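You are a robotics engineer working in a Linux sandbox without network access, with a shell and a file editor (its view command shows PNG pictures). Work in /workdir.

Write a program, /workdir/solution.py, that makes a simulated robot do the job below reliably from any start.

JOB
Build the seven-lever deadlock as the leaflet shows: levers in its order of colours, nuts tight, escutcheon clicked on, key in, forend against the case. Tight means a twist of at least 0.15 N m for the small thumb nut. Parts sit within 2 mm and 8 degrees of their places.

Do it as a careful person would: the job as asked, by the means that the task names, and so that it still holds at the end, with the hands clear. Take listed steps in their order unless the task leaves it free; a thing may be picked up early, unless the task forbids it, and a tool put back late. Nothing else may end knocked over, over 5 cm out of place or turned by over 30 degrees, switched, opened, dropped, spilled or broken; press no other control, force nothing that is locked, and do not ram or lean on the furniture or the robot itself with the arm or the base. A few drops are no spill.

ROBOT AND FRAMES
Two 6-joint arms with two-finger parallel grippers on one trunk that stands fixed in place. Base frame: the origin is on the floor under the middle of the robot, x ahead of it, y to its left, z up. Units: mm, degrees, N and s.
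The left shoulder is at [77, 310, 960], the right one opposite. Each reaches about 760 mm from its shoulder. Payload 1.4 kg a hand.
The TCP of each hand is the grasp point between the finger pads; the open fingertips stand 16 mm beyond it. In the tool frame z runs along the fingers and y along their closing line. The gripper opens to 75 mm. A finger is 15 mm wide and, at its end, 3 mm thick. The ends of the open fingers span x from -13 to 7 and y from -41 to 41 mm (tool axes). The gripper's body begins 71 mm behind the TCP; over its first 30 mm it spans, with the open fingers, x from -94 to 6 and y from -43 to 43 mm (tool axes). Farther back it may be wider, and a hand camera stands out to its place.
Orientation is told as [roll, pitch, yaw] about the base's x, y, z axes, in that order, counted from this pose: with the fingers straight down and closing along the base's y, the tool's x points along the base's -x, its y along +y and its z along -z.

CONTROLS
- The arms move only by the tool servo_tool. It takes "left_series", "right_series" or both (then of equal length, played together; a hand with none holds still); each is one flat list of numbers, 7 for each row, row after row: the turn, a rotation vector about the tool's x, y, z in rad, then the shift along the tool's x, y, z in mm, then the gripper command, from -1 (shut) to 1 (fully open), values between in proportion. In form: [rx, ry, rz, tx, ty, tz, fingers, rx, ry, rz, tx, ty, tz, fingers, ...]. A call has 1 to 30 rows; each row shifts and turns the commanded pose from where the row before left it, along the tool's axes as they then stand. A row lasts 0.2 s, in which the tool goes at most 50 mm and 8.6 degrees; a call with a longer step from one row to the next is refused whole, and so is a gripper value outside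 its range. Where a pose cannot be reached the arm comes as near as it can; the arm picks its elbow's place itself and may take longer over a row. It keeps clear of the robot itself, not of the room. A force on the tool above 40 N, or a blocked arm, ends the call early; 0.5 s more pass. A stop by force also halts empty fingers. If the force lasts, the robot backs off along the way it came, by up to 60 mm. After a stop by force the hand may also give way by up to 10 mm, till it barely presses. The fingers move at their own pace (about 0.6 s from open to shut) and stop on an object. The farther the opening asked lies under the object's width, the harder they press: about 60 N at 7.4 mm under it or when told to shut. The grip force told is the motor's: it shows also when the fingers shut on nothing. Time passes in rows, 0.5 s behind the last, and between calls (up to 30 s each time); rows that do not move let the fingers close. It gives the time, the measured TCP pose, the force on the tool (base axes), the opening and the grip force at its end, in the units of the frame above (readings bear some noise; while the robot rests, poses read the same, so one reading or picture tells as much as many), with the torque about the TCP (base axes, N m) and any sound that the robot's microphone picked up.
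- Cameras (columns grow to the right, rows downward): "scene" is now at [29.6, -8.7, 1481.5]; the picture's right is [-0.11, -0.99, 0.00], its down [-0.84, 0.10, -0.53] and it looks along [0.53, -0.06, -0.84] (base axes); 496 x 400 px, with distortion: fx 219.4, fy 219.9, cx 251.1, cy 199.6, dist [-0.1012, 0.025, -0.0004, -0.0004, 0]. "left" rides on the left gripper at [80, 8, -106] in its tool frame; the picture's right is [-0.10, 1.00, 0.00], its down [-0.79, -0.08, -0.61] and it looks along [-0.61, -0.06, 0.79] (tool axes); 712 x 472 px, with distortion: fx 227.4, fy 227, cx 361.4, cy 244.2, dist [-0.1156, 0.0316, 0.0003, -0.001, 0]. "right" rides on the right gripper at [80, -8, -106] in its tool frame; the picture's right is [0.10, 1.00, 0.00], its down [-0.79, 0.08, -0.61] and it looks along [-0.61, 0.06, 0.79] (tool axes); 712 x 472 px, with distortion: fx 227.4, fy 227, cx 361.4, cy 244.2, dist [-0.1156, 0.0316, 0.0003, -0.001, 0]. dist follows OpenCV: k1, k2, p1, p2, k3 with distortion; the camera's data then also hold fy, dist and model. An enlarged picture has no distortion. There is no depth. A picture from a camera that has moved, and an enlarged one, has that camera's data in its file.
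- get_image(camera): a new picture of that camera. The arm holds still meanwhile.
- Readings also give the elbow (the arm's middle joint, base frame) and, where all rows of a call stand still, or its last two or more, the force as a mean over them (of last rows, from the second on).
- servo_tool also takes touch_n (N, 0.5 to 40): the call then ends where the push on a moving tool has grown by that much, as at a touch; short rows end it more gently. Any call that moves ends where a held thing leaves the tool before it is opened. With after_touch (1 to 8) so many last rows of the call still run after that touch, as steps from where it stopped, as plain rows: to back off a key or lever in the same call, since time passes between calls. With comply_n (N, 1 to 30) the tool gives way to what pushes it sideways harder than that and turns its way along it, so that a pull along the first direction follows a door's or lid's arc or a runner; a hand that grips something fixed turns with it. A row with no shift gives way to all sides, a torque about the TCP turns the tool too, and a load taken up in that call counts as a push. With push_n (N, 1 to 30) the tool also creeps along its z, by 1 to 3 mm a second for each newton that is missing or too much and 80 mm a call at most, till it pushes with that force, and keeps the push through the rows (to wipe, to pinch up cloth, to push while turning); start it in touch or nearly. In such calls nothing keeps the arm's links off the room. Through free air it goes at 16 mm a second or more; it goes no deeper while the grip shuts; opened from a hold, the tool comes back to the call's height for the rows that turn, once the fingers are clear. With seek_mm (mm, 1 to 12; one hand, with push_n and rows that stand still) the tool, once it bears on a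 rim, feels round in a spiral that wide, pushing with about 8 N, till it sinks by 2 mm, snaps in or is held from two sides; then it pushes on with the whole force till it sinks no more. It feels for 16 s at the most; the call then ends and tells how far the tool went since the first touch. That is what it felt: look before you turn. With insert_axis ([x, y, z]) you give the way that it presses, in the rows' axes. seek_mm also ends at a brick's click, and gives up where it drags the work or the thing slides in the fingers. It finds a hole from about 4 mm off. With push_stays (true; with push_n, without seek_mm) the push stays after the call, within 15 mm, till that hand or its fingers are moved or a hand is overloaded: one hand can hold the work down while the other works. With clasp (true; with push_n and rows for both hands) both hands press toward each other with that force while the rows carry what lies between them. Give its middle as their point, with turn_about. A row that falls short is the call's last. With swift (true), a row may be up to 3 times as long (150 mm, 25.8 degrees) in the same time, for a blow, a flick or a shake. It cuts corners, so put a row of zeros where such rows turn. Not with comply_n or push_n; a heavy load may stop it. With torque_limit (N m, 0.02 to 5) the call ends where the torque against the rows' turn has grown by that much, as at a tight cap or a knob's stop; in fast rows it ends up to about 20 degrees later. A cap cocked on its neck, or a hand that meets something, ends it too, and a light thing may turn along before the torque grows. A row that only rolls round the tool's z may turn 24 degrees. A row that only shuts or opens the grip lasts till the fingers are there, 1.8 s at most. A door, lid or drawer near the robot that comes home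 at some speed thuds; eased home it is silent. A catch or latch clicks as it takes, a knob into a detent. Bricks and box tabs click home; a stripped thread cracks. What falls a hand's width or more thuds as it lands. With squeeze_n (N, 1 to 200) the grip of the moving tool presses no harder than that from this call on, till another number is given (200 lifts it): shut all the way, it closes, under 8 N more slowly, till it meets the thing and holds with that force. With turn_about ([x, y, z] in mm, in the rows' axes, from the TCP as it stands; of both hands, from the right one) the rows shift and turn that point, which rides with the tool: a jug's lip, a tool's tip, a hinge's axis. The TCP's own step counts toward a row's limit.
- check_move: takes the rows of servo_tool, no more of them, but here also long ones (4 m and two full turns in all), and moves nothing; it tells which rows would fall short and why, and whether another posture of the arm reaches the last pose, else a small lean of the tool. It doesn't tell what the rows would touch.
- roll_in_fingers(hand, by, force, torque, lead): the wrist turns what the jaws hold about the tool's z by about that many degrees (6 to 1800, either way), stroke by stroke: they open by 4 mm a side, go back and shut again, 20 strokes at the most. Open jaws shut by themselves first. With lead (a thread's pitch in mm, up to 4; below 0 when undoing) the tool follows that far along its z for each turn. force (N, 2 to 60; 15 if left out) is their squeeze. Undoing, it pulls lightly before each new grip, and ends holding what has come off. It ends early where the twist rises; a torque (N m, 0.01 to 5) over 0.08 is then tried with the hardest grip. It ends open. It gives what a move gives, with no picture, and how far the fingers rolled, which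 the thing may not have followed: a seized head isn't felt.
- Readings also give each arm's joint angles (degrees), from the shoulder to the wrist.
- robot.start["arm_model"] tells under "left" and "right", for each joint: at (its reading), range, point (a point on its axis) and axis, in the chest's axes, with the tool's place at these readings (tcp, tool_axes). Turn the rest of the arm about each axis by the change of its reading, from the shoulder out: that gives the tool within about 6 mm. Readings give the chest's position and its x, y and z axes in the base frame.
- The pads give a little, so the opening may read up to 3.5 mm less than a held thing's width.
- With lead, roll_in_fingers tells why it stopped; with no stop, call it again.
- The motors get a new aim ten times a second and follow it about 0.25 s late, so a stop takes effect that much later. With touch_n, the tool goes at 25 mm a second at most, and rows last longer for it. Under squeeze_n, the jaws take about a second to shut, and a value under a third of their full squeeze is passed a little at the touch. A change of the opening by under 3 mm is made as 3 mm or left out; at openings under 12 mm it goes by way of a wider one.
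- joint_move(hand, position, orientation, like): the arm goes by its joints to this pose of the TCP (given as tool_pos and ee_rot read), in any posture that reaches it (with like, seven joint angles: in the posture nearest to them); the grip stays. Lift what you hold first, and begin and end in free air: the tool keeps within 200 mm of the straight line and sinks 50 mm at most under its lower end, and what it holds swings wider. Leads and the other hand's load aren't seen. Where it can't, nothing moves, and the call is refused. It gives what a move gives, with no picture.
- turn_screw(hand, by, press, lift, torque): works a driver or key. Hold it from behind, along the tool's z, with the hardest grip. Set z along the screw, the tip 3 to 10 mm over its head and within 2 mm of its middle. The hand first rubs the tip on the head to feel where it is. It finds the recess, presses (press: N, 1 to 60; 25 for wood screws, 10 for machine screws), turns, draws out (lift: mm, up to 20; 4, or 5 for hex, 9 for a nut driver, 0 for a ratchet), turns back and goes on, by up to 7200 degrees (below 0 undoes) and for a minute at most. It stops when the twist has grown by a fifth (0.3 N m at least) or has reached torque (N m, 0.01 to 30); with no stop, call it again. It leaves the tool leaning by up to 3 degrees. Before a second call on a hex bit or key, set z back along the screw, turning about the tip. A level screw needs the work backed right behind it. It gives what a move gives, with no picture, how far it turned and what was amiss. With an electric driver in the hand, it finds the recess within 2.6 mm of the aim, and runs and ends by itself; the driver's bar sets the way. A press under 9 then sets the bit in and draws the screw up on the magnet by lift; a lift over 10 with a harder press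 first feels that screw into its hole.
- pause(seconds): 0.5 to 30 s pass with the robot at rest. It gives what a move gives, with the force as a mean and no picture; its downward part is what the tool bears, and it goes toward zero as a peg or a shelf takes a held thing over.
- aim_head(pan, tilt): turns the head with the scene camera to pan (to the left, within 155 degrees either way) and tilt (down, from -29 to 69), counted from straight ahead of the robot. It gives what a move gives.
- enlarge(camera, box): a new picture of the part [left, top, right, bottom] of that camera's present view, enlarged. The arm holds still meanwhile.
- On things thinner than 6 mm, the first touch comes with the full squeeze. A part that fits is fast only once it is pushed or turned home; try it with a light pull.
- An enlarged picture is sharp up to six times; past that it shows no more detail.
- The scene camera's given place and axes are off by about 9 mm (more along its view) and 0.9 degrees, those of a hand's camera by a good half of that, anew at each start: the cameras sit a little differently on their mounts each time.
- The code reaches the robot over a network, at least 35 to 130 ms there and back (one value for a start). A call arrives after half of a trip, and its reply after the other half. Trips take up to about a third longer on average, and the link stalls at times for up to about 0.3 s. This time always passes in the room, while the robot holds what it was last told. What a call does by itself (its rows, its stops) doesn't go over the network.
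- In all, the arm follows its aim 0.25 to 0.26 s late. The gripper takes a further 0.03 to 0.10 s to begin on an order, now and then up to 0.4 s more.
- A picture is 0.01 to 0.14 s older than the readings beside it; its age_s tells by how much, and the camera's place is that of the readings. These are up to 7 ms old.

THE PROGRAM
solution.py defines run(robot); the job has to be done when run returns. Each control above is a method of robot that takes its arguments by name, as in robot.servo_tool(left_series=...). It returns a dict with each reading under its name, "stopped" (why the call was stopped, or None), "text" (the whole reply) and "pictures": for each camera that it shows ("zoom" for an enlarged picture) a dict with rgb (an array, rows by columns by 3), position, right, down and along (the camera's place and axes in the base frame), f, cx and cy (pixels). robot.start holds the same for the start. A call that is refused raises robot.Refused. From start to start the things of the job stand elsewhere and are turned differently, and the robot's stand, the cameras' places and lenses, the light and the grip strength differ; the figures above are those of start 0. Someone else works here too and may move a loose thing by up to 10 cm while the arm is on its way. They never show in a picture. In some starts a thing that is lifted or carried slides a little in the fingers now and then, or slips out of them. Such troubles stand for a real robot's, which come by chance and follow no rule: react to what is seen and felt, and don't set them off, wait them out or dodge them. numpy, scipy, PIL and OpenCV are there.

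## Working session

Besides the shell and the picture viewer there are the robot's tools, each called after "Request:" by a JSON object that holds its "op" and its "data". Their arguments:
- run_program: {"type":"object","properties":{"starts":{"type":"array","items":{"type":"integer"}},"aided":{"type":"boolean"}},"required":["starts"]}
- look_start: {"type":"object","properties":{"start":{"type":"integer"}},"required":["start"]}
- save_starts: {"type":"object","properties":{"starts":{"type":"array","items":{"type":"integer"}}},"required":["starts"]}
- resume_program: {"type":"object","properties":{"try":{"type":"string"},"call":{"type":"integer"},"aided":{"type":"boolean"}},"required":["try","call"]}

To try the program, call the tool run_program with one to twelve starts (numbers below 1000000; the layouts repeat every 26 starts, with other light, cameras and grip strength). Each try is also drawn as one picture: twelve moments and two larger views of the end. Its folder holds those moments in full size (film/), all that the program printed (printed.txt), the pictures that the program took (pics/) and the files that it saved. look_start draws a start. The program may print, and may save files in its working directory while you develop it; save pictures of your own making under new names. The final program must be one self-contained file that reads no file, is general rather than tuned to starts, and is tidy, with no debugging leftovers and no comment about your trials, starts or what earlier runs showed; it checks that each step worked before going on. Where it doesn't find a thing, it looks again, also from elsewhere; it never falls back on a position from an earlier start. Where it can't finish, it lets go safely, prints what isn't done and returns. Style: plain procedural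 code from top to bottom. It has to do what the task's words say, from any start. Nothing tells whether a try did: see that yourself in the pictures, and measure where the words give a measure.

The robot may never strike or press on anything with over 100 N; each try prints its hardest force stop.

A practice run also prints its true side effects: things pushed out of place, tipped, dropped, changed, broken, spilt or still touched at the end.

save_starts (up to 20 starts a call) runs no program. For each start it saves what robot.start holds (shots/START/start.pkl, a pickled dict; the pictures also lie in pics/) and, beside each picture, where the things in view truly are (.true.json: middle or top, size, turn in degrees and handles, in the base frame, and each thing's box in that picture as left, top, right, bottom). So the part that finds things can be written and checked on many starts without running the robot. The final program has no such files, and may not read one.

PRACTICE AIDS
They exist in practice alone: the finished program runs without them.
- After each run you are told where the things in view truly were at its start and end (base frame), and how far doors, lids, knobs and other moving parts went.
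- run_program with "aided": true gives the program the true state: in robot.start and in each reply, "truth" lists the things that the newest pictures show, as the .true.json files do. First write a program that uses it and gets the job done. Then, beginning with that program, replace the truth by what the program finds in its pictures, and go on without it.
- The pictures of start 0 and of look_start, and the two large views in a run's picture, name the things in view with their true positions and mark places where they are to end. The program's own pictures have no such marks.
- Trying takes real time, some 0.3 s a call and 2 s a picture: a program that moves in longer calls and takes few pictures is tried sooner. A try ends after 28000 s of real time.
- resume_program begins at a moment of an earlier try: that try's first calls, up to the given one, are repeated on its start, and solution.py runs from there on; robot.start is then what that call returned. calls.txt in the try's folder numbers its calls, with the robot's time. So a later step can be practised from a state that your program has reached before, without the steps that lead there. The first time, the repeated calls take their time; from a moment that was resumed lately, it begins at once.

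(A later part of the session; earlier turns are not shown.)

Request:
{"op": "run_program", "data": {"starts": [37,18,28,36,34,3,5,7,13,19], "aided": true}}

```text
start 37: the program ran to its end; ended at 129 s after 65 calls; force stops 0; side effects: none; picture: runs/032_start37/film.png
truly, at the start (base frame, mm): deadlock slide middle [267.0, -150.0, 751.0], turned -170.0 degrees; key guide middle [239.0, -441.0, 751.0], turned -116.0 degrees; deadlock lever middle [196.0, 157.0, 759.0], turned 176.0 degrees; deadlock lever middle [400.0, 192.0, 759.0], turned -157.0 degrees; deadlock lever middle [208.0, 272.0, 759.0], turned 175.0 degrees; deadlock lever middle [451.0, 87.0, 759.0], turned -152.0 degrees; deadlock lever middle [190.0, 99.0, 759.0], turned 171.0 degrees; deadlock lever middle [202.0, 214.0, 759.0], turned 175.0 degrees; deadlock lever middle [426.0, 139.0, 759.0], turned -152.0 degrees; deadlock cover middle [362.0, -249.0, 760.0], turned -102.0 degrees; deadlock key middle [470.0, -228.0, 781.0], turned -80.0 degrees; deadlock forend middle [459.0, -403.0, 763.0], turned -104.0 degrees; small thumb nut middle [286.0, -374.0, 745.0], turned 47.0 degrees; small thumb nut middle [235.0, -362.0, 745.0], turned -161.0 degrees; keyhole escutcheon middle [484.0, -296.0, 746.0], turned 171.0 degrees; cover rest middle [362.0, -249.0, 749.0], turned -102.0 degrees
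truly, at the end (base frame, mm): deadlock slide middle [267.0, -150.0, 751.0], turned -170.0 degrees; key guide middle [239.0, -441.0, 751.0], turned -116.0 degrees; deadlock lever middle [196.0, 157.0, 759.0], turned 176.0 degrees; deadlock lever middle [400.0, 192.0, 759.0], turned -157.0 degrees; deadlock lever middle [208.0, 272.0, 759.0], turned 175.0 degrees; deadlock lever middle [451.0, 87.0, 759.0], turned -152.0 degrees; deadlock lever middle [190.0, 99.0, 759.0], turned 171.0 degrees; deadlock lever middle [202.0, 214.0, 759.0], turned 175.0 degrees; deadlock lever middle [426.0, 139.0, 759.0], turned -152.0 degrees; deadlock cover middle [362.0, -249.0, 760.0], turned -102.0 degrees; deadlock key middle [470.0, -228.0, 781.0], turned -80.0 degrees; deadlock forend middle [459.0, -403.0, 763.0], turned -104.0 degrees; small thumb nut middle [286.0, -374.0, 745.0], turned 47.0 degrees; small thumb nut middle [235.0, -362.0, 745.0], turned -161.0 degrees; keyhole escutcheon middle [484.0, -296.0, 746.0], turned 171.0 degrees; forend stand middle [459.0, -403.0, 747.0], turned -104.0 degrees
Traceback (most recent call last):
  File "/workdir/dev/harness.py", line 64, in run
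    try: f(robot)
         ~^^^^^^^
  File "/workdir/dev/full.py", line 1903, in run
    install(to_do[0])
    ~~~~~~~^^^^^^^^^^
  File "/workdir/dev/full.py", line 1715, in install
    if not pick(thing, plan):
           ~~~~^^^^^^^^^^^^^
  File "/workdir/dev/full.py", line 1418, in pick
    thing.missed += [(side, grip.pose)] * (mm < 6 and degrees < 8)
                    ~~~~~~~~~~~~~~~~~~~~^~~~~~~~~~~~~~~~~~~~~~~~~~
TypeError: can't multiply sequence by non-int of type 'numpy.bool'

start 18: the program ran to its end; ended at 1939 s after 758 calls; force stops 0; side effects: none; picture: runs/032_start18/film.png
truly, at the start (base frame, mm): deadlock slide middle [387.0, -156.0, 751.0], turned 19.0 degrees; key guide middle [491.0, -382.0, 751.0], turned -80.0 degrees; deadlock lever middle [430.0, 162.0, 759.0], turned -177.0 degrees; deadlock lever middle [550.0, 142.0, 759.0], turned -171.0 degrees; deadlock lever middle [427.0, 278.0, 759.0], turned -178.0 degrees; deadlock lever middle [575.0, 28.0, 759.0], turned -166.0 degrees; deadlock lever middle [431.0, 104.0, 759.0], turned 178.0 degrees; deadlock lever middle [428.0, 220.0, 759.0], turned -178.0 degrees; deadlock lever middle [562.0, 85.0, 759.0], turned -166.0 degrees; deadlock cover middle [540.0, -279.0, 760.0], turned -84.0 degrees; deadlock key middle [646.0, -206.0, 781.0], turned -61.0 degrees; deadlock forend middle [668.0, -434.0, 763.0], turned -102.0 degrees; small thumb nut middle [431.0, -382.0, 745.0], turned -173.0 degrees; small thumb nut middle [531.0, -423.0, 745.0], turned -159.0 degrees; keyhole escutcheon middle [690.0, -354.0, 746.0], turned -101.0 degrees; cover rest middle [540.0, -279.0, 749.0], turned -84.0 degrees
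truly, at the end (base frame, mm): deadlock slide middle [545.0, -119.0, 776.0], turned -90.0 degrees; key guide middle [520.0, -101.0, 776.0], turned -90.0 degrees; deadlock lever middle [545.0, -96.0, 770.0], turned -90.0 degrees; deadlock lever middle [545.0, -96.0, 783.0], turned -90.0 degrees; deadlock lever middle [544.0, -96.0, 775.0], turned -91.0 degrees; deadlock lever middle [545.0, -96.0, 778.0], turned -92.0 degrees; deadlock lever middle [545.0, -96.0, 780.0], turned -89.0 degrees; deadlock lever middle [546.0, -96.0, 773.0], turned -88.0 degrees; deadlock lever middle [545.0, -96.0, 786.0], turned -89.0 degrees; deadlock cover middle [535.0, -105.0, 790.0], turned -90.0 degrees; deadlock key middle [523.0, -101.0, 800.0], turned -90.0 degrees; deadlock forend middle [535.0, -157.0, 774.0], turned -90.0 degrees; small thumb nut middle [518.0, -66.0, 798.0], turned 158.0 degrees; small thumb nut middle [519.0, -141.0, 798.0], turned -128.0 degrees; keyhole escutcheon middle [520.0, -101.0, 794.0], turned -91.0 degrees; long lever rest middle [430.0, 190.0, 749.0], turned -89.0 degrees
The deadlock is built.

start 28: the program ran to its end; ended at 109 s after 55 calls; force stops 0; side effects: none; picture: runs/032_start28/film.png
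truly, at the start (base frame, mm): deadlock slide middle [236.0, 73.0, 751.0], turned 13.0 degrees; key guide middle [347.0, -235.0, 751.0], turned 137.0 degrees; deadlock lever middle [267.0, 305.0, 759.0], turned -152.0 degrees; deadlock lever middle [420.0, 308.0, 759.0], turned 174.0 degrees; deadlock lever middle [217.0, 410.0, 759.0], turned -153.0 degrees; deadlock lever middle [415.0, 192.0, 759.0], turned 179.0 degrees; deadlock lever middle [292.0, 253.0, 759.0], turned -158.0 degrees; deadlock lever middle [242.0, 358.0, 759.0], turned -153.0 degrees; deadlock lever middle [418.0, 250.0, 759.0], turned 179.0 degrees; deadlock cover middle [373.0, -76.0, 760.0], turned -117.0 degrees; deadlock key middle [521.0, -131.0, 781.0], turned -72.0 degrees; deadlock forend middle [527.0, -318.0, 763.0], turned -80.0 degrees; small thumb nut middle [197.0, -199.0, 745.0], turned 19.0 degrees; small thumb nut middle [438.0, -309.0, 745.0], turned 43.0 degrees; keyhole escutcheon middle [281.0, -250.0, 746.0], turned 85.0 degrees; long lever rest middle [255.0, 331.0, 749.0], turned -64.0 degrees
truly, at the end (base frame, mm): deadlock slide middle [236.0, 73.0, 751.0], turned 13.0 degrees; key guide middle [347.0, -235.0, 751.0], turned 137.0 degrees; deadlock lever middle [267.0, 305.0, 759.0], turned -152.0 degrees; deadlock lever middle [420.0, 308.0, 759.0], turned 174.0 degrees; deadlock lever middle [217.0, 410.0, 759.0], turned -153.0 degrees; deadlock lever middle [415.0, 192.0, 759.0], turned 179.0 degrees; deadlock lever middle [292.0, 253.0, 759.0], turned -158.0 degrees; deadlock lever middle [242.0, 358.0, 759.0], turned -153.0 degrees; deadlock lever middle [418.0, 250.0, 759.0], turned 179.0 degrees; deadlock cover middle [373.0, -76.0, 760.0], turned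 -117.0 degrees; deadlock key middle [521.0, -131.0, 781.0], turned -72.0 degrees; deadlock forend middle [527.0, -318.0, 763.0], turned -80.0 degrees; small thumb nut middle [197.0, -199.0, 745.0], turned 19.0 degrees; small thumb nut middle [438.0, -309.0, 745.0], turned 43.0 degrees; keyhole escutcheon middle [281.0, -250.0, 746.0], turned 85.0 degrees; cover rest middle [373.0, -76.0, 749.0], turned -117.0 degrees
Traceback (most recent call last):
  File "/workdir/dev/harness.py", line 64, in run
    try: f(robot)
         ~^^^^^^^
  File "/workdir/dev/full.py", line 1903, in run
    install(to_do[0])
    ~~~~~~~^^^^^^^^^^
  File "/workdir/dev/full.py", line 1715, in install
    if not pick(thing, plan):
           ~~~~^^^^^^^^^^^^^
  File "/workdir/dev/full.py", line 1418, in pick
    thing.missed += [(side, grip.pose)] * (mm < 6 and degrees < 8)
                    ~~~~~~~~~~~~~~~~~~~~^~~~~~~~~~~~~~~~~~~~~~~~~~
TypeError: can't multiply sequence by non-int of type 'numpy.bool'

start 36: the program ran to its end; ended at 1354 s after 576 calls; force stops 1, the hardest at 40 N; side effects: none; picture: runs/032_start36/film.png
truly, at the start (base frame, mm): deadlock slide middle [630.0, -89.0, 751.0], turned -11.0 degrees; key guide middle [343.0, -339.0, 751.0], turned -175.0 degrees; deadlock lever middle [372.0, 134.0, 759.0], turned 170.0 degrees; deadlock lever middle [569.0, 229.0, 759.0], turned -152.0 degrees; deadlock lever middle [396.0, 247.0, 759.0], turned 169.0 degrees; deadlock lever middle [629.0, 130.0, 759.0], turned -147.0 degrees; deadlock lever middle [361.0, 77.0, 759.0], turned 165.0 degrees; deadlock lever middle [384.0, 190.0, 759.0], turned 169.0 degrees; deadlock lever middle [599.0, 179.0, 759.0], turned -147.0 degrees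; deadlock cover middle [413.0, -200.0, 760.0], turned -89.0 degrees; deadlock key middle [638.0, -208.0, 781.0], turned -95.0 degrees; deadlock forend middle [637.0, -283.0, 763.0], turned -90.0 degrees; small thumb nut middle [542.0, -186.0, 745.0], turned -176.0 degrees; small thumb nut middle [439.0, -474.0, 745.0], turned 37.0 degrees; keyhole escutcheon middle [528.0, -267.0, 746.0], turned -78.0 degrees; latch plate middle [435.0, -661.0, 760.0], turned 3.0 degrees
truly, at the end (base frame, mm): deadlock slide middle [545.0, -19.0, 776.0], turned -90.0 degrees; key guide middle [520.0, -1.0, 776.0], turned -91.0 degrees; deadlock lever middle [546.0, 4.0, 770.0], turned -88.0 degrees; deadlock lever middle [545.0, 4.0, 783.0], turned -90.0 degrees; deadlock lever middle [546.0, 4.0, 775.0], turned -88.0 degrees; deadlock lever middle [545.0, 4.0, 786.0], turned -90.0 degrees; deadlock lever middle [546.0, 4.0, 780.0], turned -89.0 degrees; deadlock lever middle [545.0, 4.0, 773.0], turned -89.0 degrees; deadlock cover middle [534.0, -5.0, 790.0], turned -90.0 degrees; deadlock key middle [638.0, -208.0, 781.0], turned -95.0 degrees; deadlock forend middle [637.0, -283.0, 763.0], turned -90.0 degrees; small thumb nut middle [519.0, -41.0, 798.0], turned 155.0 degrees; small thumb nut middle [518.0, 34.0, 798.0], turned 168.0 degrees; keyhole escutcheon middle [528.0, -267.0, 746.0], turned -78.0 degrees; forend stand middle [637.0, -283.0, 747.0], turned -90.0 degrees; key stand middle [634.0, -207.0, 754.0], turned -95.0 degrees
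Traceback (most recent call last):
  File "/workdir/dev/harness.py", line 64, in run
    try: f(robot)
         ~^^^^^^^
  File "/workdir/dev/full.py", line 1903, in run
    install(to_do[0])
    ~~~~~~~^^^^^^^^^^
  File "/workdir/dev/full.py", line 1715, in install
    if not pick(thing, plan):
           ~~~~^^^^^^^^^^^^^
  File "/workdir/dev/full.py", line 1418, in pick
    thing.missed += [(side, grip.pose)] * (mm < 6 and degrees < 8)
                    ~~~~~~~~~~~~~~~~~~~~^~~~~~~~~~~~~~~~~~~~~~~~~~
TypeError: can't multiply sequence by non-int of type 'numpy.bool'

start 34: the program ran to its end; ended at 2020 s after 760 calls; force stops 0; side effects: none; picture: runs/032_start34/film.png
truly, at the start (base frame, mm): deadlock slide middle [337.0, -119.0, 751.0], turned -170.0 degrees; key guide middle [579.0, -257.0, 751.0], turned -39.0 degrees; deadlock lever middle [304.0, 192.0, 759.0], turned 169.0 degrees; deadlock lever middle [452.0, 331.0, 759.0], turned -175.0 degrees; deadlock lever middle [330.0, 305.0, 759.0], turned 168.0 degrees; deadlock lever middle [469.0, 216.0, 759.0], turned -170.0 degrees; deadlock lever middle [291.0, 136.0, 759.0], turned 164.0 degrees; deadlock lever middle [317.0, 249.0, 759.0], turned 168.0 degrees; deadlock lever middle [461.0, 273.0, 759.0], turned -170.0 degrees; deadlock cover middle [463.0, -60.0, 760.0], turned -80.0 degrees; deadlock key middle [588.0, -83.0, 781.0], turned -71.0 degrees; deadlock forend middle [671.0, -296.0, 763.0], turned -112.0 degrees; small thumb nut middle [501.0, -304.0, 745.0], turned 143.0 degrees; small thumb nut middle [531.0, -398.0, 745.0], turned 9.0 degrees; keyhole escutcheon middle [391.0, -290.0, 746.0], turned -118.0 degrees; long lever rest middle [310.0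, 221.0, 749.0], turned -103.0 degrees
truly, at the end (base frame, mm): deadlock slide middle [495.0, 32.0, 776.0], turned -89.0 degrees; key guide middle [470.0, 49.0, 776.0], turned -90.0 degrees; deadlock lever middle [495.0, 54.0, 770.0], turned -89.0 degrees; deadlock lever middle [495.0, 54.0, 783.0], turned -90.0 degrees; deadlock lever middle [495.0, 54.0, 775.0], turned -89.0 degrees; deadlock lever middle [495.0, 54.0, 778.0], turned -89.0 degrees; deadlock lever middle [495.0, 54.0, 780.0], turned -89.0 degrees; deadlock lever middle [495.0, 54.0, 773.0], turned -89.0 degrees; deadlock lever middle [495.0, 54.0, 786.0], turned -90.0 degrees; deadlock cover middle [485.0, 45.0, 790.0], turned -90.0 degrees; deadlock key middle [474.0, 48.0, 800.0], turned -90.0 degrees; deadlock forend middle [485.0, -7.0, 775.0], turned -90.0 degrees; small thumb nut middle [468.0, 84.0, 798.0], turned -174.0 degrees; small thumb nut middle [469.0, 9.0, 798.0], turned 57.0 degrees; keyhole escutcheon middle [470.0, 48.0, 794.0], turned -90.0 degrees; latch plate middle [385.0, -611.0, 760.0], turned 3.0 degrees
The deadlock is built.

start 3: the program ran to its end; ended at 463 s after 203 calls; force stops 0; side effects: none; picture: runs/032_start3/film.png
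truly, at the start (base frame, mm): deadlock slide middle [252.0, -254.0, 751.0], turned -143.0 degrees; key guide middle [512.0, -21.0, 751.0], turned 20.0 degrees; deadlock lever middle [219.0, 117.0, 759.0], turned 163.0 degrees; deadlock lever middle [459.0, 173.0, 759.0], turned -164.0 degrees; deadlock lever middle [257.0, 226.0, 759.0], turned 162.0 degrees; deadlock lever middle [496.0, 63.0, 759.0], turned -159.0 degrees; deadlock lever middle [200.0, 62.0, 759.0], turned 158.0 degrees; deadlock lever middle [238.0, 171.0, 759.0], turned 162.0 degrees; deadlock lever middle [478.0, 118.0, 759.0], turned -159.0 degrees; deadlock cover middle [270.0, -60.0, 760.0], turned -102.0 degrees; deadlock key middle [517.0, -208.0, 781.0], turned -73.0 degrees; deadlock forend middle [511.0, -364.0, 763.0], turned -69.0 degrees; small thumb nut middle [393.0, -309.0, 745.0], turned 62.0 degrees; small thumb nut middle [256.0, -362.0, 745.0], turned 96.0 degrees; keyhole escutcheon middle [380.0, -225.0, 746.0], turned 31.0 degrees; cover rest middle [270.0, -60.0, 749.0], turned -102.0 degrees
truly, at the end (base frame, mm): deadlock slide middle [395.0, -18.0, 776.0], turned -90.0 degrees; key guide middle [370.0, -1.0, 776.0], turned -90.0 degrees; deadlock lever middle [395.0, 4.0, 770.0], turned -90.0 degrees; deadlock lever middle [459.0, 173.0, 759.0], turned -164.0 degrees; deadlock lever middle [257.0, 226.0, 759.0], turned 162.0 degrees; deadlock lever middle [496.0, 63.0, 759.0], turned -159.0 degrees; deadlock lever middle [200.0, 62.0, 759.0], turned 158.0 degrees; deadlock lever middle [238.0, 171.0, 759.0], turned 162.0 degrees; deadlock lever middle [478.0, 118.0, 759.0], turned -159.0 degrees; deadlock cover middle [270.0, -60.0, 760.0], turned -102.0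 degrees; deadlock key middle [517.0, -208.0, 781.0], turned -73.0 degrees; deadlock forend middle [511.0, -364.0, 763.0], turned -69.0 degrees; small thumb nut middle [393.0, -309.0, 745.0], turned 62.0 degrees; small thumb nut middle [256.0, -362.0, 745.0], turned 96.0 degrees; keyhole escutcheon middle [380.0, -225.0, 746.0], turned 31.0 degrees; long lever rest middle [228.0, 144.0, 749.0], turned -109.0 degrees
Traceback (most recent call last):
  File "/workdir/dev/harness.py", line 64, in run
    try: f(robot)
         ~^^^^^^^
  File "/workdir/dev/full.py", line 1903, in run
    install(to_do[0])
    ~~~~~~~^^^^^^^^^^
  File "/workdir/dev/full.py", line 1715, in install
    if not pick(thing, plan):
           ~~~~^^^^^^^^^^^^^
  File "/workdir/dev/full.py", line 1418, in pick
    thing.missed += [(side, grip.pose)] * (mm < 6 and degrees < 8)
                    ~~~~~~~~~~~~~~~~~~~~^~~~~~~~~~~~~~~~~~~~~~~~~~
TypeError: can't multiply sequence by non-int of type 'numpy.bool'

start 5: the program ran to its end; ended at 1833 s after 685 calls; force stops 0; side effects: none; picture: runs/032_start5/film.png
truly, at the start (base frame, mm): deadlock slide middle [385.0, -352.0, 751.0], turned 12.0 degrees; key guide middle [311.0, 86.0, 751.0], turned 134.0 degrees; deadlock lever middle [318.0, 354.0, 759.0], turned 166.0 degrees; deadlock lever middle [500.0, 363.0, 759.0], turned 175.0 degrees; deadlock lever middle [350.0, 466.0, 759.0], turned 165.0 degrees; deadlock lever middle [496.0, 247.0, 759.0], turned 180.0 degrees; deadlock lever middle [301.0, 299.0, 759.0], turned 161.0 degrees; deadlock lever middle [334.0, 410.0, 759.0], turned 165.0 degrees; deadlock lever middle [498.0, 305.0, 759.0], turned 180.0 degrees; deadlock cover middle [343.0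, -68.0, 760.0], turned -67.0 degrees; deadlock key middle [529.0, -42.0, 781.0], turned -58.0 degrees; deadlock forend middle [668.0, -199.0, 763.0], turned -80.0 degrees; small thumb nut middle [228.0, -173.0, 745.0], turned 20.0 degrees; small thumb nut middle [522.0, -254.0, 745.0], turned -120.0 degrees; keyhole escutcheon middle [401.0, -196.0, 746.0], turned -95.0 degrees; cover rest middle [343.0, -68.0, 749.0], turned -67.0 degrees
truly, at the end (base frame, mm): deadlock slide middle [445.0, 82.0, 776.0], turned -89.0 degrees; key guide middle [420.0, 99.0, 776.0], turned -90.0 degrees; deadlock lever middle [445.0, 104.0, 770.0], turned -90.0 degrees; deadlock lever middle [445.0, 104.0, 783.0], turned -89.0 degrees; deadlock lever middle [445.0, 104.0, 775.0], turned -90.0 degrees; deadlock lever middle [445.0, 104.0, 778.0], turned -89.0 degrees; deadlock lever middle [445.0, 104.0, 780.0], turned -89.0 degrees; deadlock lever middle [445.0, 104.0, 773.0], turned -90.0 degrees; deadlock lever middle [446.0, 104.0, 786.0], turned -89.0 degrees; deadlock cover middle [435.0, 95.0, 790.0], turned -90.0 degrees; deadlock key middle [422.0, 99.0, 800.0], turned -90.0 degrees; deadlock forend middle [302.0, 41.0, 757.0], turned -6.0 degrees; small thumb nut middle [419.0, 59.0, 798.0], turned -70.0 degrees; small thumb nut middle [418.0, 134.0, 798.0], turned -97.0 degrees; keyhole escutcheon middle [420.0, 99.0, 794.0], turned -90.0 degrees; long lever rest middle [326.0, 382.0, 749.0], turned -106.0 degrees
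Stopped: the forend does not go in. Not done: forend.

start 7: the program ran to its end; ended at 136 s after 57 calls; force stops 0; side effects: none; picture: runs/032_start7/film.png
truly, at the start (base frame, mm): deadlock slide middle [266.0, -10.0, 751.0], turned 110.0 degrees; key guide middle [240.0, -375.0, 751.0], turned 112.0 degrees; deadlock lever middle [306.0, 253.0, 759.0], turned -171.0 degrees; deadlock lever middle [414.0, 186.0, 759.0], turned -156.0 degrees; deadlock lever middle [292.0, 368.0, 759.0], turned -172.0 degrees; deadlock lever middle [466.0, 82.0, 759.0], turned -151.0 degrees; deadlock lever middle [314.0, 195.0, 759.0], turned -176.0 degrees; deadlock lever middle [299.0, 310.0, 759.0], turned -172.0 degrees; deadlock lever middle [440.0, 134.0, 759.0], turned -151.0 degrees; deadlock cover middle [452.0, -110.0, 760.0], turned -63.0 degrees; deadlock key middle [474.0, -254.0, 781.0], turned -98.0 degrees; deadlock forend middle [600.0, -300.0, 763.0], turned -114.0 degrees; small thumb nut middle [317.0, -330.0, 745.0], turned -15.0 degrees; small thumb nut middle [390.0, -389.0, 745.0], turned 3.0 degrees; keyhole escutcheon middle [311.0, -185.0, 746.0], turned 106.0 degrees; cover rest middle [452.0, -110.0, 749.0], turned -63.0 degrees
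truly, at the end (base frame, mm): deadlock slide middle [266.0, -10.0, 751.0], turned 110.0 degrees; key guide middle [240.0, -375.0, 751.0], turned 112.0 degrees; deadlock lever middle [306.0, 253.0, 759.0], turned -171.0 degrees; deadlock lever middle [414.0, 186.0, 759.0], turned -156.0 degrees; deadlock lever middle [292.0, 368.0, 759.0], turned -172.0 degrees; deadlock lever middle [466.0, 82.0, 759.0], turned -151.0 degrees; deadlock lever middle [314.0, 195.0, 759.0], turned -176.0 degrees; deadlock lever middle [299.0, 310.0, 759.0], turned -172.0 degrees; deadlock lever middle [440.0, 134.0, 759.0], turned -151.0 degrees; deadlock cover middle [452.0, -110.0, 760.0], turned -63.0 degrees; deadlock key middle [474.0, -254.0, 781.0], turned -98.0 degrees; deadlock forend middle [600.0, -300.0, 763.0], turned -114.0 degrees; small thumb nut middle [317.0, -330.0, 745.0], turned -15.0 degrees; small thumb nut middle [390.0, -389.0, 745.0], turned 3.0 degrees; keyhole escutcheon middle [311.0, -185.0, 746.0], turned 106.0 degrees; key stand middle [470.0, -254.0, 754.0], turned -98.0 degrees
Traceback (most recent call last):
  File "/workdir/dev/harness.py", line 64, in run
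    try: f(robot)
         ~^^^^^^^
  File "/workdir/dev/full.py", line 1903, in run
    install(to_do[0])
    ~~~~~~~^^^^^^^^^^
  File "/workdir/dev/full.py", line 1715, in install
    if not pick(thing, plan):
           ~~~~^^^^^^^^^^^^^
  File "/workdir/dev/full.py", line 1418, in pick
    thing.missed += [(side, grip.pose)] * (mm < 6 and degrees < 8)
                    ~~~~~~~~~~~~~~~~~~~~^~~~~~~~~~~~~~~~~~~~~~~~~~
TypeError: can't multiply sequence by non-int of type 'numpy.bool'

start 13: the program ran to its end; ended at 1472 s after 574 calls; force stops 0; side effects: none; picture: runs/032_start13/film.png
truly, at the start (base frame, mm): deadlock slide middle [325.0, -180.0, 751.0], turned 2.0 degrees; key guide middle [501.0, -45.0, 751.0], turned 162.0 degrees; deadlock lever middle [349.0, 211.0, 759.0], turned 179.0 degrees; deadlock lever middle [464.0, 364.0, 759.0], turned 176.0 degrees; deadlock lever middle [356.0, 327.0, 759.0], turned 178.0 degrees; deadlock lever middle [461.0, 248.0, 759.0], turned -179.0 degrees; deadlock lever middle [345.0, 153.0, 759.0], turned 174.0 degrees; deadlock lever middle [352.0, 269.0, 759.0], turned 178.0 degrees; deadlock lever middle [462.0, 306.0, 759.0], turned -179.0 degrees; deadlock cover middle [345.0, -63.0, 760.0], turned -92.0 degrees; deadlock key middle [648.0, -132.0, 781.0], turned -118.0 degrees; deadlock forend middle [698.0, -250.0, 763.0], turned -126.0 degrees; small thumb nut middle [421.0, -257.0, 745.0], turned 45.0 degrees; small thumb nut middle [534.0, -431.0, 745.0], turned 79.0 degrees; keyhole escutcheon middle [568.0, -233.0, 746.0], turned 176.0 degrees; cover rest middle [345.0, -63.0, 749.0], turned -92.0 degrees
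truly, at the end (base frame, mm): deadlock slide middle [495.0, 31.0, 776.0], turned -90.0 degrees; key guide middle [470.0, 49.0, 776.0], turned -90.0 degrees; deadlock lever middle [495.0, 54.0, 770.0], turned -89.0 degrees; deadlock lever middle [495.0, 54.0, 783.0], turned -89.0 degrees; deadlock lever middle [495.0, 54.0, 775.0], turned -90.0 degrees; deadlock lever middle [495.0, 54.0, 780.0], turned -90.0 degrees; deadlock lever middle [495.0, 54.0, 773.0], turned -90.0 degrees; deadlock lever middle [496.0, 54.0, 786.0], turned -88.0 degrees; deadlock cover middle [485.0, 45.0, 790.0], turned -90.0 degrees; deadlock key middle [648.0, -132.0, 781.0], turned -118.0 degrees; deadlock forend middle [698.0, -250.0, 763.0], turned -126.0 degrees; small thumb nut middle [468.0, 84.0, 798.0], turned 92.0 degrees; small thumb nut middle [469.0, 9.0, 798.0], turned -90.0 degrees; keyhole escutcheon middle [568.0, -233.0, 746.0], turned 176.0 degrees; forend stand middle [698.0, -250.0, 747.0], turned -126.0 degrees; key stand middle [645.0, -130.0, 754.0], turned -118.0 degrees
Traceback (most recent call last):
  File "/workdir/dev/harness.py", line 64, in run
    try: f(robot)
         ~^^^^^^^
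  File "/workdir/dev/full.py", line 1903, in run
    install(to_do[0])
    ~~~~~~~^^^^^^^^^^
  File "/workdir/dev/full.py", line 1715, in install
    if not pick(thing, plan):
           ~~~~^^^^^^^^^^^^^
  File "/workdir/dev/full.py", line 1418, in pick
    thing.missed += [(side, grip.pose)] * (mm < 6 and degrees < 8)
                    ~~~~~~~~~~~~~~~~~~~~^~~~~~~~~~~~~~~~~~~~~~~~~~
TypeError: can't multiply sequence by non-int of type 'numpy.bool'

start 19: the program ran to its end; ended at 95 s after 54 calls; force stops 0; side effects: none; picture: runs/032_start19/film.png
truly, at the start (base frame, mm): deadlock slide middle [651.0, -93.0, 751.0], turned -178.0 degrees; key guide middle [405.0, -66.0, 751.0], turned -180.0 degrees; deadlock lever middle [417.0, 167.0, 759.0], turned -157.0 degrees; deadlock lever middle [560.0, 249.0, 759.0], turned -161.0 degrees; deadlock lever middle [375.0, 275.0, 759.0], turned -158.0 degrees; deadlock lever middle [604.0, 141.0, 759.0], turned -156.0 degrees; deadlock lever middle [438.0, 113.0, 759.0], turned -162.0 degrees; deadlock lever middle [396.0, 221.0, 759.0], turned -158.0 degrees; deadlock lever middle [582.0, 195.0, 759.0], turned -156.0 degrees; deadlock cover middle [507.0, -119.0, 760.0], turned -88.0 degrees; deadlock key middle [660.0, -185.0, 781.0], turned -68.0 degrees; deadlock forend middle [723.0, -335.0, 763.0], turned -64.0 degrees; small thumb nut middle [423.0, -221.0, 745.0], turned -51.0 degrees; small thumb nut middle [472.0, -238.0, 745.0], turned -44.0 degrees; keyhole escutcheon middle [584.0, -239.0, 746.0], turned 116.0 degrees; cover rest middle [507.0, -119.0, 749.0], turned -88.0 degrees
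truly, at the end (base frame, mm): deadlock slide middle [651.0, -93.0, 751.0], turned -178.0 degrees; key guide middle [405.0, -66.0, 751.0], turned -180.0 degrees; deadlock lever middle [417.0, 167.0, 759.0], turned -157.0 degrees; deadlock lever middle [560.0, 249.0, 759.0], turned -161.0 degrees; deadlock lever middle [375.0, 275.0, 759.0], turned -158.0 degrees; deadlock lever middle [604.0, 141.0, 759.0], turned -156.0 degrees; deadlock lever middle [438.0, 113.0, 759.0], turned -162.0 degrees; deadlock lever middle [396.0, 221.0, 759.0], turned -158.0 degrees; deadlock lever middle [582.0, 195.0, 759.0], turned -156.0 degrees; deadlock cover middle [507.0, -119.0, 760.0], turned -88.0 degrees; deadlock key middle [660.0, -185.0, 781.0], turned -68.0 degrees; deadlock forend middle [723.0, -335.0, 763.0], turned -64.0 degrees; small thumb nut middle [423.0, -221.0, 745.0], turned -51.0 degrees; small thumb nut middle [472.0, -238.0, 745.0], turned -44.0 degrees; keyhole escutcheon middle [584.0, -239.0, 746.0], turned 116.0 degrees; cover rest middle [507.0, -119.0, 749.0], turned -88.0 degrees
Traceback (most recent call last):
  File "/workdir/dev/harness.py", line 64, in run
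    try: f(robot)
         ~^^^^^^^
  File "/workdir/dev/full.py", line 1903, in run
    install(to_do[0])
    ~~~~~~~^^^^^^^^^^
  File "/workdir/dev/full.py", line 1715, in install
    if not pick(thing, plan):
           ~~~~^^^^^^^^^^^^^
  File "/workdir/dev/full.py", line 1418, in pick
    thing.missed += [(side, grip.pose)] * (mm < 6 and degrees < 8)
                    ~~~~~~~~~~~~~~~~~~~~^~~~~~~~~~~~~~~~~~~~~~~~~~
TypeError: can't multiply sequence by non-int of type 'numpy.bool'
```

```bash
cd /workdir/dev; ls; wc -l *.py | tail -40; cat grasp.py
```

```text
__pycache__
a.py
act.py
b1.py
build.py
c10.py
c11.py
c3.py
c4.py
c5.py
c6.py
c7.py
c8.py
c9.py
case2.pkl
case3.pkl
caseT.pkl
dbg.py
e.py
e1.py
e2.py
ed.py
f1.py
final.py
fing.pkl
fit.py
full.py
grasp.py
harness.py
job.py
k1.py
kin.py
layouts.pkl
lg.sh
look.py
lv.py
m1.py
m2.py
m3.py
old.py
old_files
p1.py
p2.py
p3.py
p4.py
p5.py
p6.py
parts.py
plan.py
q1.py
rob0.py
s1.py
s2.py
s3.py
s4.py
see.py
shape.py
sm.py
stub.py
v.py
vw.py
w2.py
    67 e1.py
    20 e2.py
     4 ed.py
    27 f1.py
     6 final.py
   344 fit.py
  1912 full.py
   231 grasp.py
    84 harness.py
    90 job.py
    29 k1.py
   129 kin.py
   410 look.py
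    17 lv.py
    37 m1.py
    38 m2.py
    10 m3.py
     7 old.py
    21 p1.py
    31 p2.py
    14 p3.py
    10 p4.py
    29 p5.py
    18 p6.py
   124 parts.py
    93 plan.py
    24 q1.py
    60 rob0.py
    13 s1.py
    16 s2.py
    18 s3.py
    20 s4.py
   195 see.py
    96 shape.py
    21 sm.py
     3 stub.py
     6 v.py
    29 vw.py
    29 w2.py
  4858 total
from look import *

# ---------------------------------------------------------------- choosing a grip and picking up
# For each kind: where the fingers go (x, y, height of their tips), the axis that they close along, the width there, and a cost.
GRIPS = {
    "guide": [(0, 0, 12, "x", 16, 0), (0, 0, 12, "y", 18, 0)],
    "slide": [(-5.5, 0, 11, "x", 4.9, 0), (-5.5, 0, 11, "y", 4.9, 2), (47, 0, 3, "y", 25.6, 1)],
    "lever": [(0, -2.5, -2, "x", 62, 0), (-8, 0, -2, "y", 24, 2), (23, 0, -2, "y", 24, 4), (-11, 0, 0.4, "y", 24, 3)],
    "cover": [(0, 0, -1.5, "y", 58, 0), (-15, 0, -1.5, "y", 58, 1), (15, 0, -1.5, "y", 58, 1)],
    "nut": [(0, 0, 3, "round", 20.5, 0)],
    "escutcheon": [(0, 0, 6.5, "x", 21.6, 0), (0, 0, 6.5, "y", 26.6, 1)],
    "key": [(0, 0, 52, "x", 3.7, 0)],
    "forend": [(0, y, 24, "x", 4, abs(y) / 20) for y in (-36, -20, 0, 20)],
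}
CLOSING = {"x": (90, -90), "y": (0, 180), "round": range(0, 360, 20)}
TIP_CORNERS = np.array([(-12.9, 0, 7), (-5.6, 0, 15.2), (-3, 0, 16), (5, 0, 16), (6.2, 0, 15.2)])
DROP = {"lever": 9.0, "cover": 4.0, "slide": 3.0, "nut": 8.0}    # how far above its seat a part may be let go
SHORT = {"forend": 7.0}    # how far short of its seat a part is let go, to be pushed home
LEANS = (0, -10, -17, -24, -31, -38, -45, -52, 12, 24, 31, 38)
SQUEEZE = 40.0
HOVER = 35.0


def grip_pose(yaw, lean, x, y, tip):
    """The tool's pose that has the pads on the upright line through x, y and the lowest fingertips at the height tip."""
    G = tool_pose((0, 0, 0), yaw, lean) @ flat(-0.4, 0, -10)
    return shifted(G, (x, y, tip - apply(G, TIP_CORNERS)[:, 2].min()))


def lean_cost(lean):
    return 0.04 * abs(lean) + 0.01 * max(abs(lean) - 20, 0) ** 2


def grips_of(thing, z, fine=False):
    """The ways to hold a thing that lies at height z: the tool's pose in its frame before and after the pads have squared it up."""
    grips = []
    twists = (0, -12, 12, -22, 22, -32, 32) if fine and thing.kind in ("guide", "slide", "escutcheon", "nut") else (0,)
    for x, y, tip, axis, width, cost in GRIPS[thing.kind]:
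        spot = (x, y, max(tip, TABLE + 0.4 - z))
        grips += [SimpleNamespace(pose=grip_pose(yaw + twist, lean, *spot), held=grip_pose(yaw, lean, *spot), width=width,
                                  cost=cost + lean_cost(lean) + 0.2 * abs(twist))
                  for yaw in CLOSING[axis] for lean in (range(-56, 44, 3) if fine else LEANS) for twist in twists]
    return grips


def reach_cost(side, poses):
    """What speaks against the arm's posture at these poses: joints near their ends, and a straight elbow."""
    q = np.array([inverse(side, T) for T in poses])
    room = min(joint_room(q), joint_room(q - S.arms[side].usual))
    return np.inf if room < 4 else 0.4 * max(13 - room, 0) + 0.1 * max(54 - q[:, 2].min(), 0)


def trunk_cost(side, T, opening):
    """What speaks against the hand being at T, where the robot, going by its own readings, keeps it off the trunk."""
    own = forward(side, inverse(side, T) - S.arms[side].usual)
    outer = [(x, y * (opening / 2 + 23), -48) for x in (-66, 6.5) for y in (-1, 1)] + [(x, y, -71) for x in (-100, 6) for y in (-52, 52)]
    room = apply(own, outer)[:, 0].min() - TRUNK_X
    return np.inf if room < 5 else 0.2 * max(20 - room, 0)


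def pick_cost(side, grip, P, maps):
    """What speaks against taking a thing at P with that grip, and the opening for it."""
    T = P @ grip.pose
    cost = reach_cost(side, (T, shifted(T, (0, 0, HOVER))))
    if cost < np.inf:
        for spare, more in ((18, 0), (12, 1), (9, 3)):
            opening = min(grip.width + spare, 75)
            total = cost + more + trunk_cost(side, T, opening)
            if total < np.inf and min(hand_room(maps[0], T, opening, "near"), hand_room(maps[1], T, grip.width, "tight")) > 0.2:
                return total, opening
    return np.inf, 0


def way_in(thing):
    """The direction from a part's seat to where it comes free."""
    return thing.seat[:3, 0 if thing.kind == "forend" else 2]


def release_height(maps, T, width):
    """How far above its seat a part has to be let go for the fingers to have room."""
    return max(-min(hand_room(maps, T, width + spare, "tight") for spare in (0, 3)), 0)


def seat_cost(side, grip, thing, maps):
    """What speaks against seating a thing with that grip, and the seat, turned as is best where it is round."""
    best = (np.inf, thing.seat)
    for yaw in CLOSING["round"] if thing.kind == "nut" else (0,):
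        seat = thing.seat @ flat(yaw=yaw)
        T, entry = (shifted(seat @ grip.held, way_in(thing) * d) for d in (SHORT.get(thing.kind, 0), thing.clear + 4))
        cost = reach_cost(side, (T, entry, shifted(entry, (0, 0, 15))))
        if cost < best[0]:
            drop = release_height(maps, T, grip.width)
            tight = max(-hand_room(maps, T, grip.width + 3, "near") - drop, 0)
            if drop < DROP.get(thing.kind, 0.5):
                best = min(best, (cost + 0.8 * drop + 0.1 * min(tight, 20), seat), key=lambda option: option[0])
    return best


def free_spots(thing, top):
    """Poses on the bare top in which the thing and a hand would have room, those near the lock first."""
    size = np.linalg.norm(corners(thing.shape, np.eye(4))[:, :2], axis=1).max()
    room = cv2.distanceTransform(np.uint8(top[::4, ::4] == 0), cv2.DIST_L2, 3) * 4 * CELL
    spots = [np.array([x, y]) for x in range(270, 600, 30) for y in range(-390, 391, 30)]
    spots = [p for p in spots if room[tuple(((p - MAP_LOW) / CELL / 4).astype(int)[::-1])] > size + 16]
    spots = sorted(spots, key=lambda p: np.linalg.norm(p - (370, thing.seat[1, 3])))[:30]
    return [flat(*spot, TABLE, yaw) for spot in spots for yaw in range(0, 360, 15)]


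def lay_cost(side, T, opening, maps):
    """What speaks against laying the held thing down with the hand at T."""
    cost = reach_cost(side, (T, shifted(T, (0, 0, HOVER))))
    if cost < np.inf and hand_room(maps, shifted(T, (0, 0, 4)), opening, "near") > 0:
        return cost + trunk_cost(side, T, opening)
    return np.inf


def plan_for(thing, fine=False):
    """The best grip that takes the thing to its seat, or else to a spot from which another grip does; None where there is none."""
    maps, picks = (height_maps(), height_maps(thing)), []
    for side in SIGN:
        for grip in grips_of(thing, thing.pose[2, 3], fine):
            cost, opening = pick_cost(side, grip, thing.pose, maps)
            if cost < np.inf:
                cost += grip.cost + 4 * sum(side == other and gap(grip.pose, G)[1] < 20 for other, G in thing.missed)
                there, seat = seat_cost(side, grip, thing, maps[1])
                picks.append(SimpleNamespace(side=side, grip=grip, opening=opening, seat=seat, spot=None, here=cost, there=there))
    best = min(picks, key=lambda plan: plan.here + plan.there + (plan.side != S.working), default=None)
    if best and best.there < np.inf:
        return best
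    if best and thing.kind not in ("key", "forend"):
        onward = [(seat_cost(side, grip, thing, maps[1])[0] + grip.cost, side, grip) for side in SIGN for grip in grips_of(thing, TABLE)]
        onward = [option for side in SIGN for option in sorted((o for o in onward if o[1] == side), key=lambda o: o[0])[:6]]
        picks, options = sorted(picks, key=lambda plan: plan.here)[:16], []
        for P in free_spots(thing, maps[1]["tight"]):
            after = min(cost + pick_cost(side, grip, P, maps)[0] for cost, side, grip in onward)
            for plan in picks if after < np.inf else ():
                options.append((after + plan.here + lay_cost(plan.side, P @ plan.grip.held, plan.opening, maps[1]), P, plan))
                if options[-1][0] < np.inf:
                    break
        cost, spot, plan = min(options, key=lambda option: option[0], default=(np.inf, None, None))
        if cost < np.inf:
            plan.spot = spot
            return plan
    return None if fine else plan_for(thing, True)


def way_out(side, thing):
    """The sideways shift after which the held thing can rise without catching on something taller."""
    maps = height_maps()
    own = apply(thing.pose, surface(thing.shape["quads"], 2.0))
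    own[:, 2] = own[:, 2].max()
    if headroom(maps["near"], own) < 0:
        ring = [np.array([np.cos(a), np.sin(a), 0]) for a in np.arange(12) * np.pi / 6]
        for shift in (length * way for length in range(4, 30, 4) for way in ring):
            free = all(headroom(maps["near"], own + shift + 3 * way) > 0 for way in ring[::3])
            if free and hand_room(maps, shifted(hand(side), shift + (0, 0, 3)), S.width, "near") > 0:
                return shift
    return np.zeros(3)


def pick(thing, plan):
    """Takes the thing as planned; False where it is not where the plan has it, or was not caught."""
    side, grip, expected = plan.side, plan.grip, thing.pose
    S.arms[side].opening = plan.opening
    travel(side, shifted(thing.pose @ grip.pose, (0, 0, HOVER)))
    if not locate(side, thing):
        find_again(thing)
        return False
    mm, degrees = gap(expected, thing.pose)
    if mm > 6 or degrees > 8 or pick_cost(side, grip, thing.pose, (height_maps(), height_maps(thing)))[1] < plan.opening:
        thing.missed += [(side, grip.pose)] * (mm < 6 and degrees < 8)
        return False
    T = thing.pose @ grip.pose
    caught = move(side, shifted(T, (0, 0, 14)), within=2.0) and move(side, T, 3, within=1.3)
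    if caught:
        if 0 < apply(grip.pose, TIP_CORNERS)[:, 2].min() < 1:
            glide(side, line(side, T, shifted(T, (0, 0, -5)), 2), free=False)
            place_hand(side, shifted(hand(side), (0, 0, thing.pose[2, 3] - apply(hand(side), TIP_CORNERS)[:, 2].min())))
        note("at grip", inv(T) @ hand(side))
        S.in_hand = inv(hand(side)) @ T @ inv(grip.held)
        S.width = set_jaws(side, 0, SQUEEZE)
        note("gripped", S.width, grip.width)
        caught = max(grip.width - 4, 0.8) < S.width < grip.width + 3
    if not caught:
        thing.missed.append((side, grip.pose))
        set_jaws(side, plan.opening)
        move(side, shifted(T, (0, 0, HOVER)))
        return False
    S.in_hand = shifted(S.in_hand, (0, (inv(grip.held) - S.in_hand)[1, 3], 0))
    if thing.stand is not None:
        S.stands.append(placed(thing.stand, thing.pose))
    S.held, thing.stand = thing, None
    aside = way_out(side, thing)
    if aside.any():
        note("way out", aside)
        glide(side, line(side, shifted(hand(side), (0, 0, 3)), shifted(hand(side), aside + (0, 0, 3)), 2), free=False)
    move(side, shifted(hand(side), (0, 0, 30 if thing.kind == "key" else 16)), 4)
    find_in_hand(side, look(side, corners(thing.shape, hand(side) @ S.in_hand, 10)))
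    return True


def let_go(side, maps, most_rise=0.0):
    """Takes the load off, rises till the fingers have room, opens them as far as there is room, and lifts the hand clear."""
    start, width = hand(side), S.width + 1.0
    glide(side, [joints(side)] * 2, free=False)
    wanted, rise = min(-hand_room(maps, start, width + 3, "tight"), most_rise), 0.0
    for _ in range(4):
        short = wanted - (hand(side) - start)[2, 3]
        if wanted > 0.3 and short > 0.3:
            rise += short
            glide(side, line(side, hand(side), shifted(start, (0, 0, min(rise, wanted + 4))), 1), free=False)
    T = hand(side)
    S.held.pose, S.held = T @ S.in_hand, None
    spare = max(s for s in (3, 5, 8, 12) if s == 3 or min(hand_room(maps, T, width + d + 1, "tight") for d in (s / 2, s)) > -0.3)
    note("let go", wanted, (T - start)[2, 3], spare)
    set_jaws(side, width - 0.4 + spare)
    move(side, shifted(T, (0, 0, 30)), 4)


def set_down(side, spot=None):
    """Puts the held thing on the bare top, at the spot or wherever there is room."""
    thing, maps = S.held, height_maps()
    if spot is None:
        spot = min(free_spots(thing, maps["tight"]), key=lambda P: lay_cost(side, P @ inv(S.in_hand), S.width + 12, maps))
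    T = spot @ inv(S.in_hand)
    T = shifted(T, (0, 0, max(TABLE - apply(T, TIP_CORNERS)[:, 2].min(), 0)))
    travel(side, shifted(T, (0, 0, 15)))
    glide(side, line(side, hand(side), shifted(T, (0, 0, -4)), 2), free=False)
    place_hand(side, shifted(hand(side), (0, 0, (T - hand(side))[2, 3])))
    let_go(side, maps)
    thing.pose = flat(*thing.pose[:2, 3], TABLE, yaw_of(thing.pose))
```

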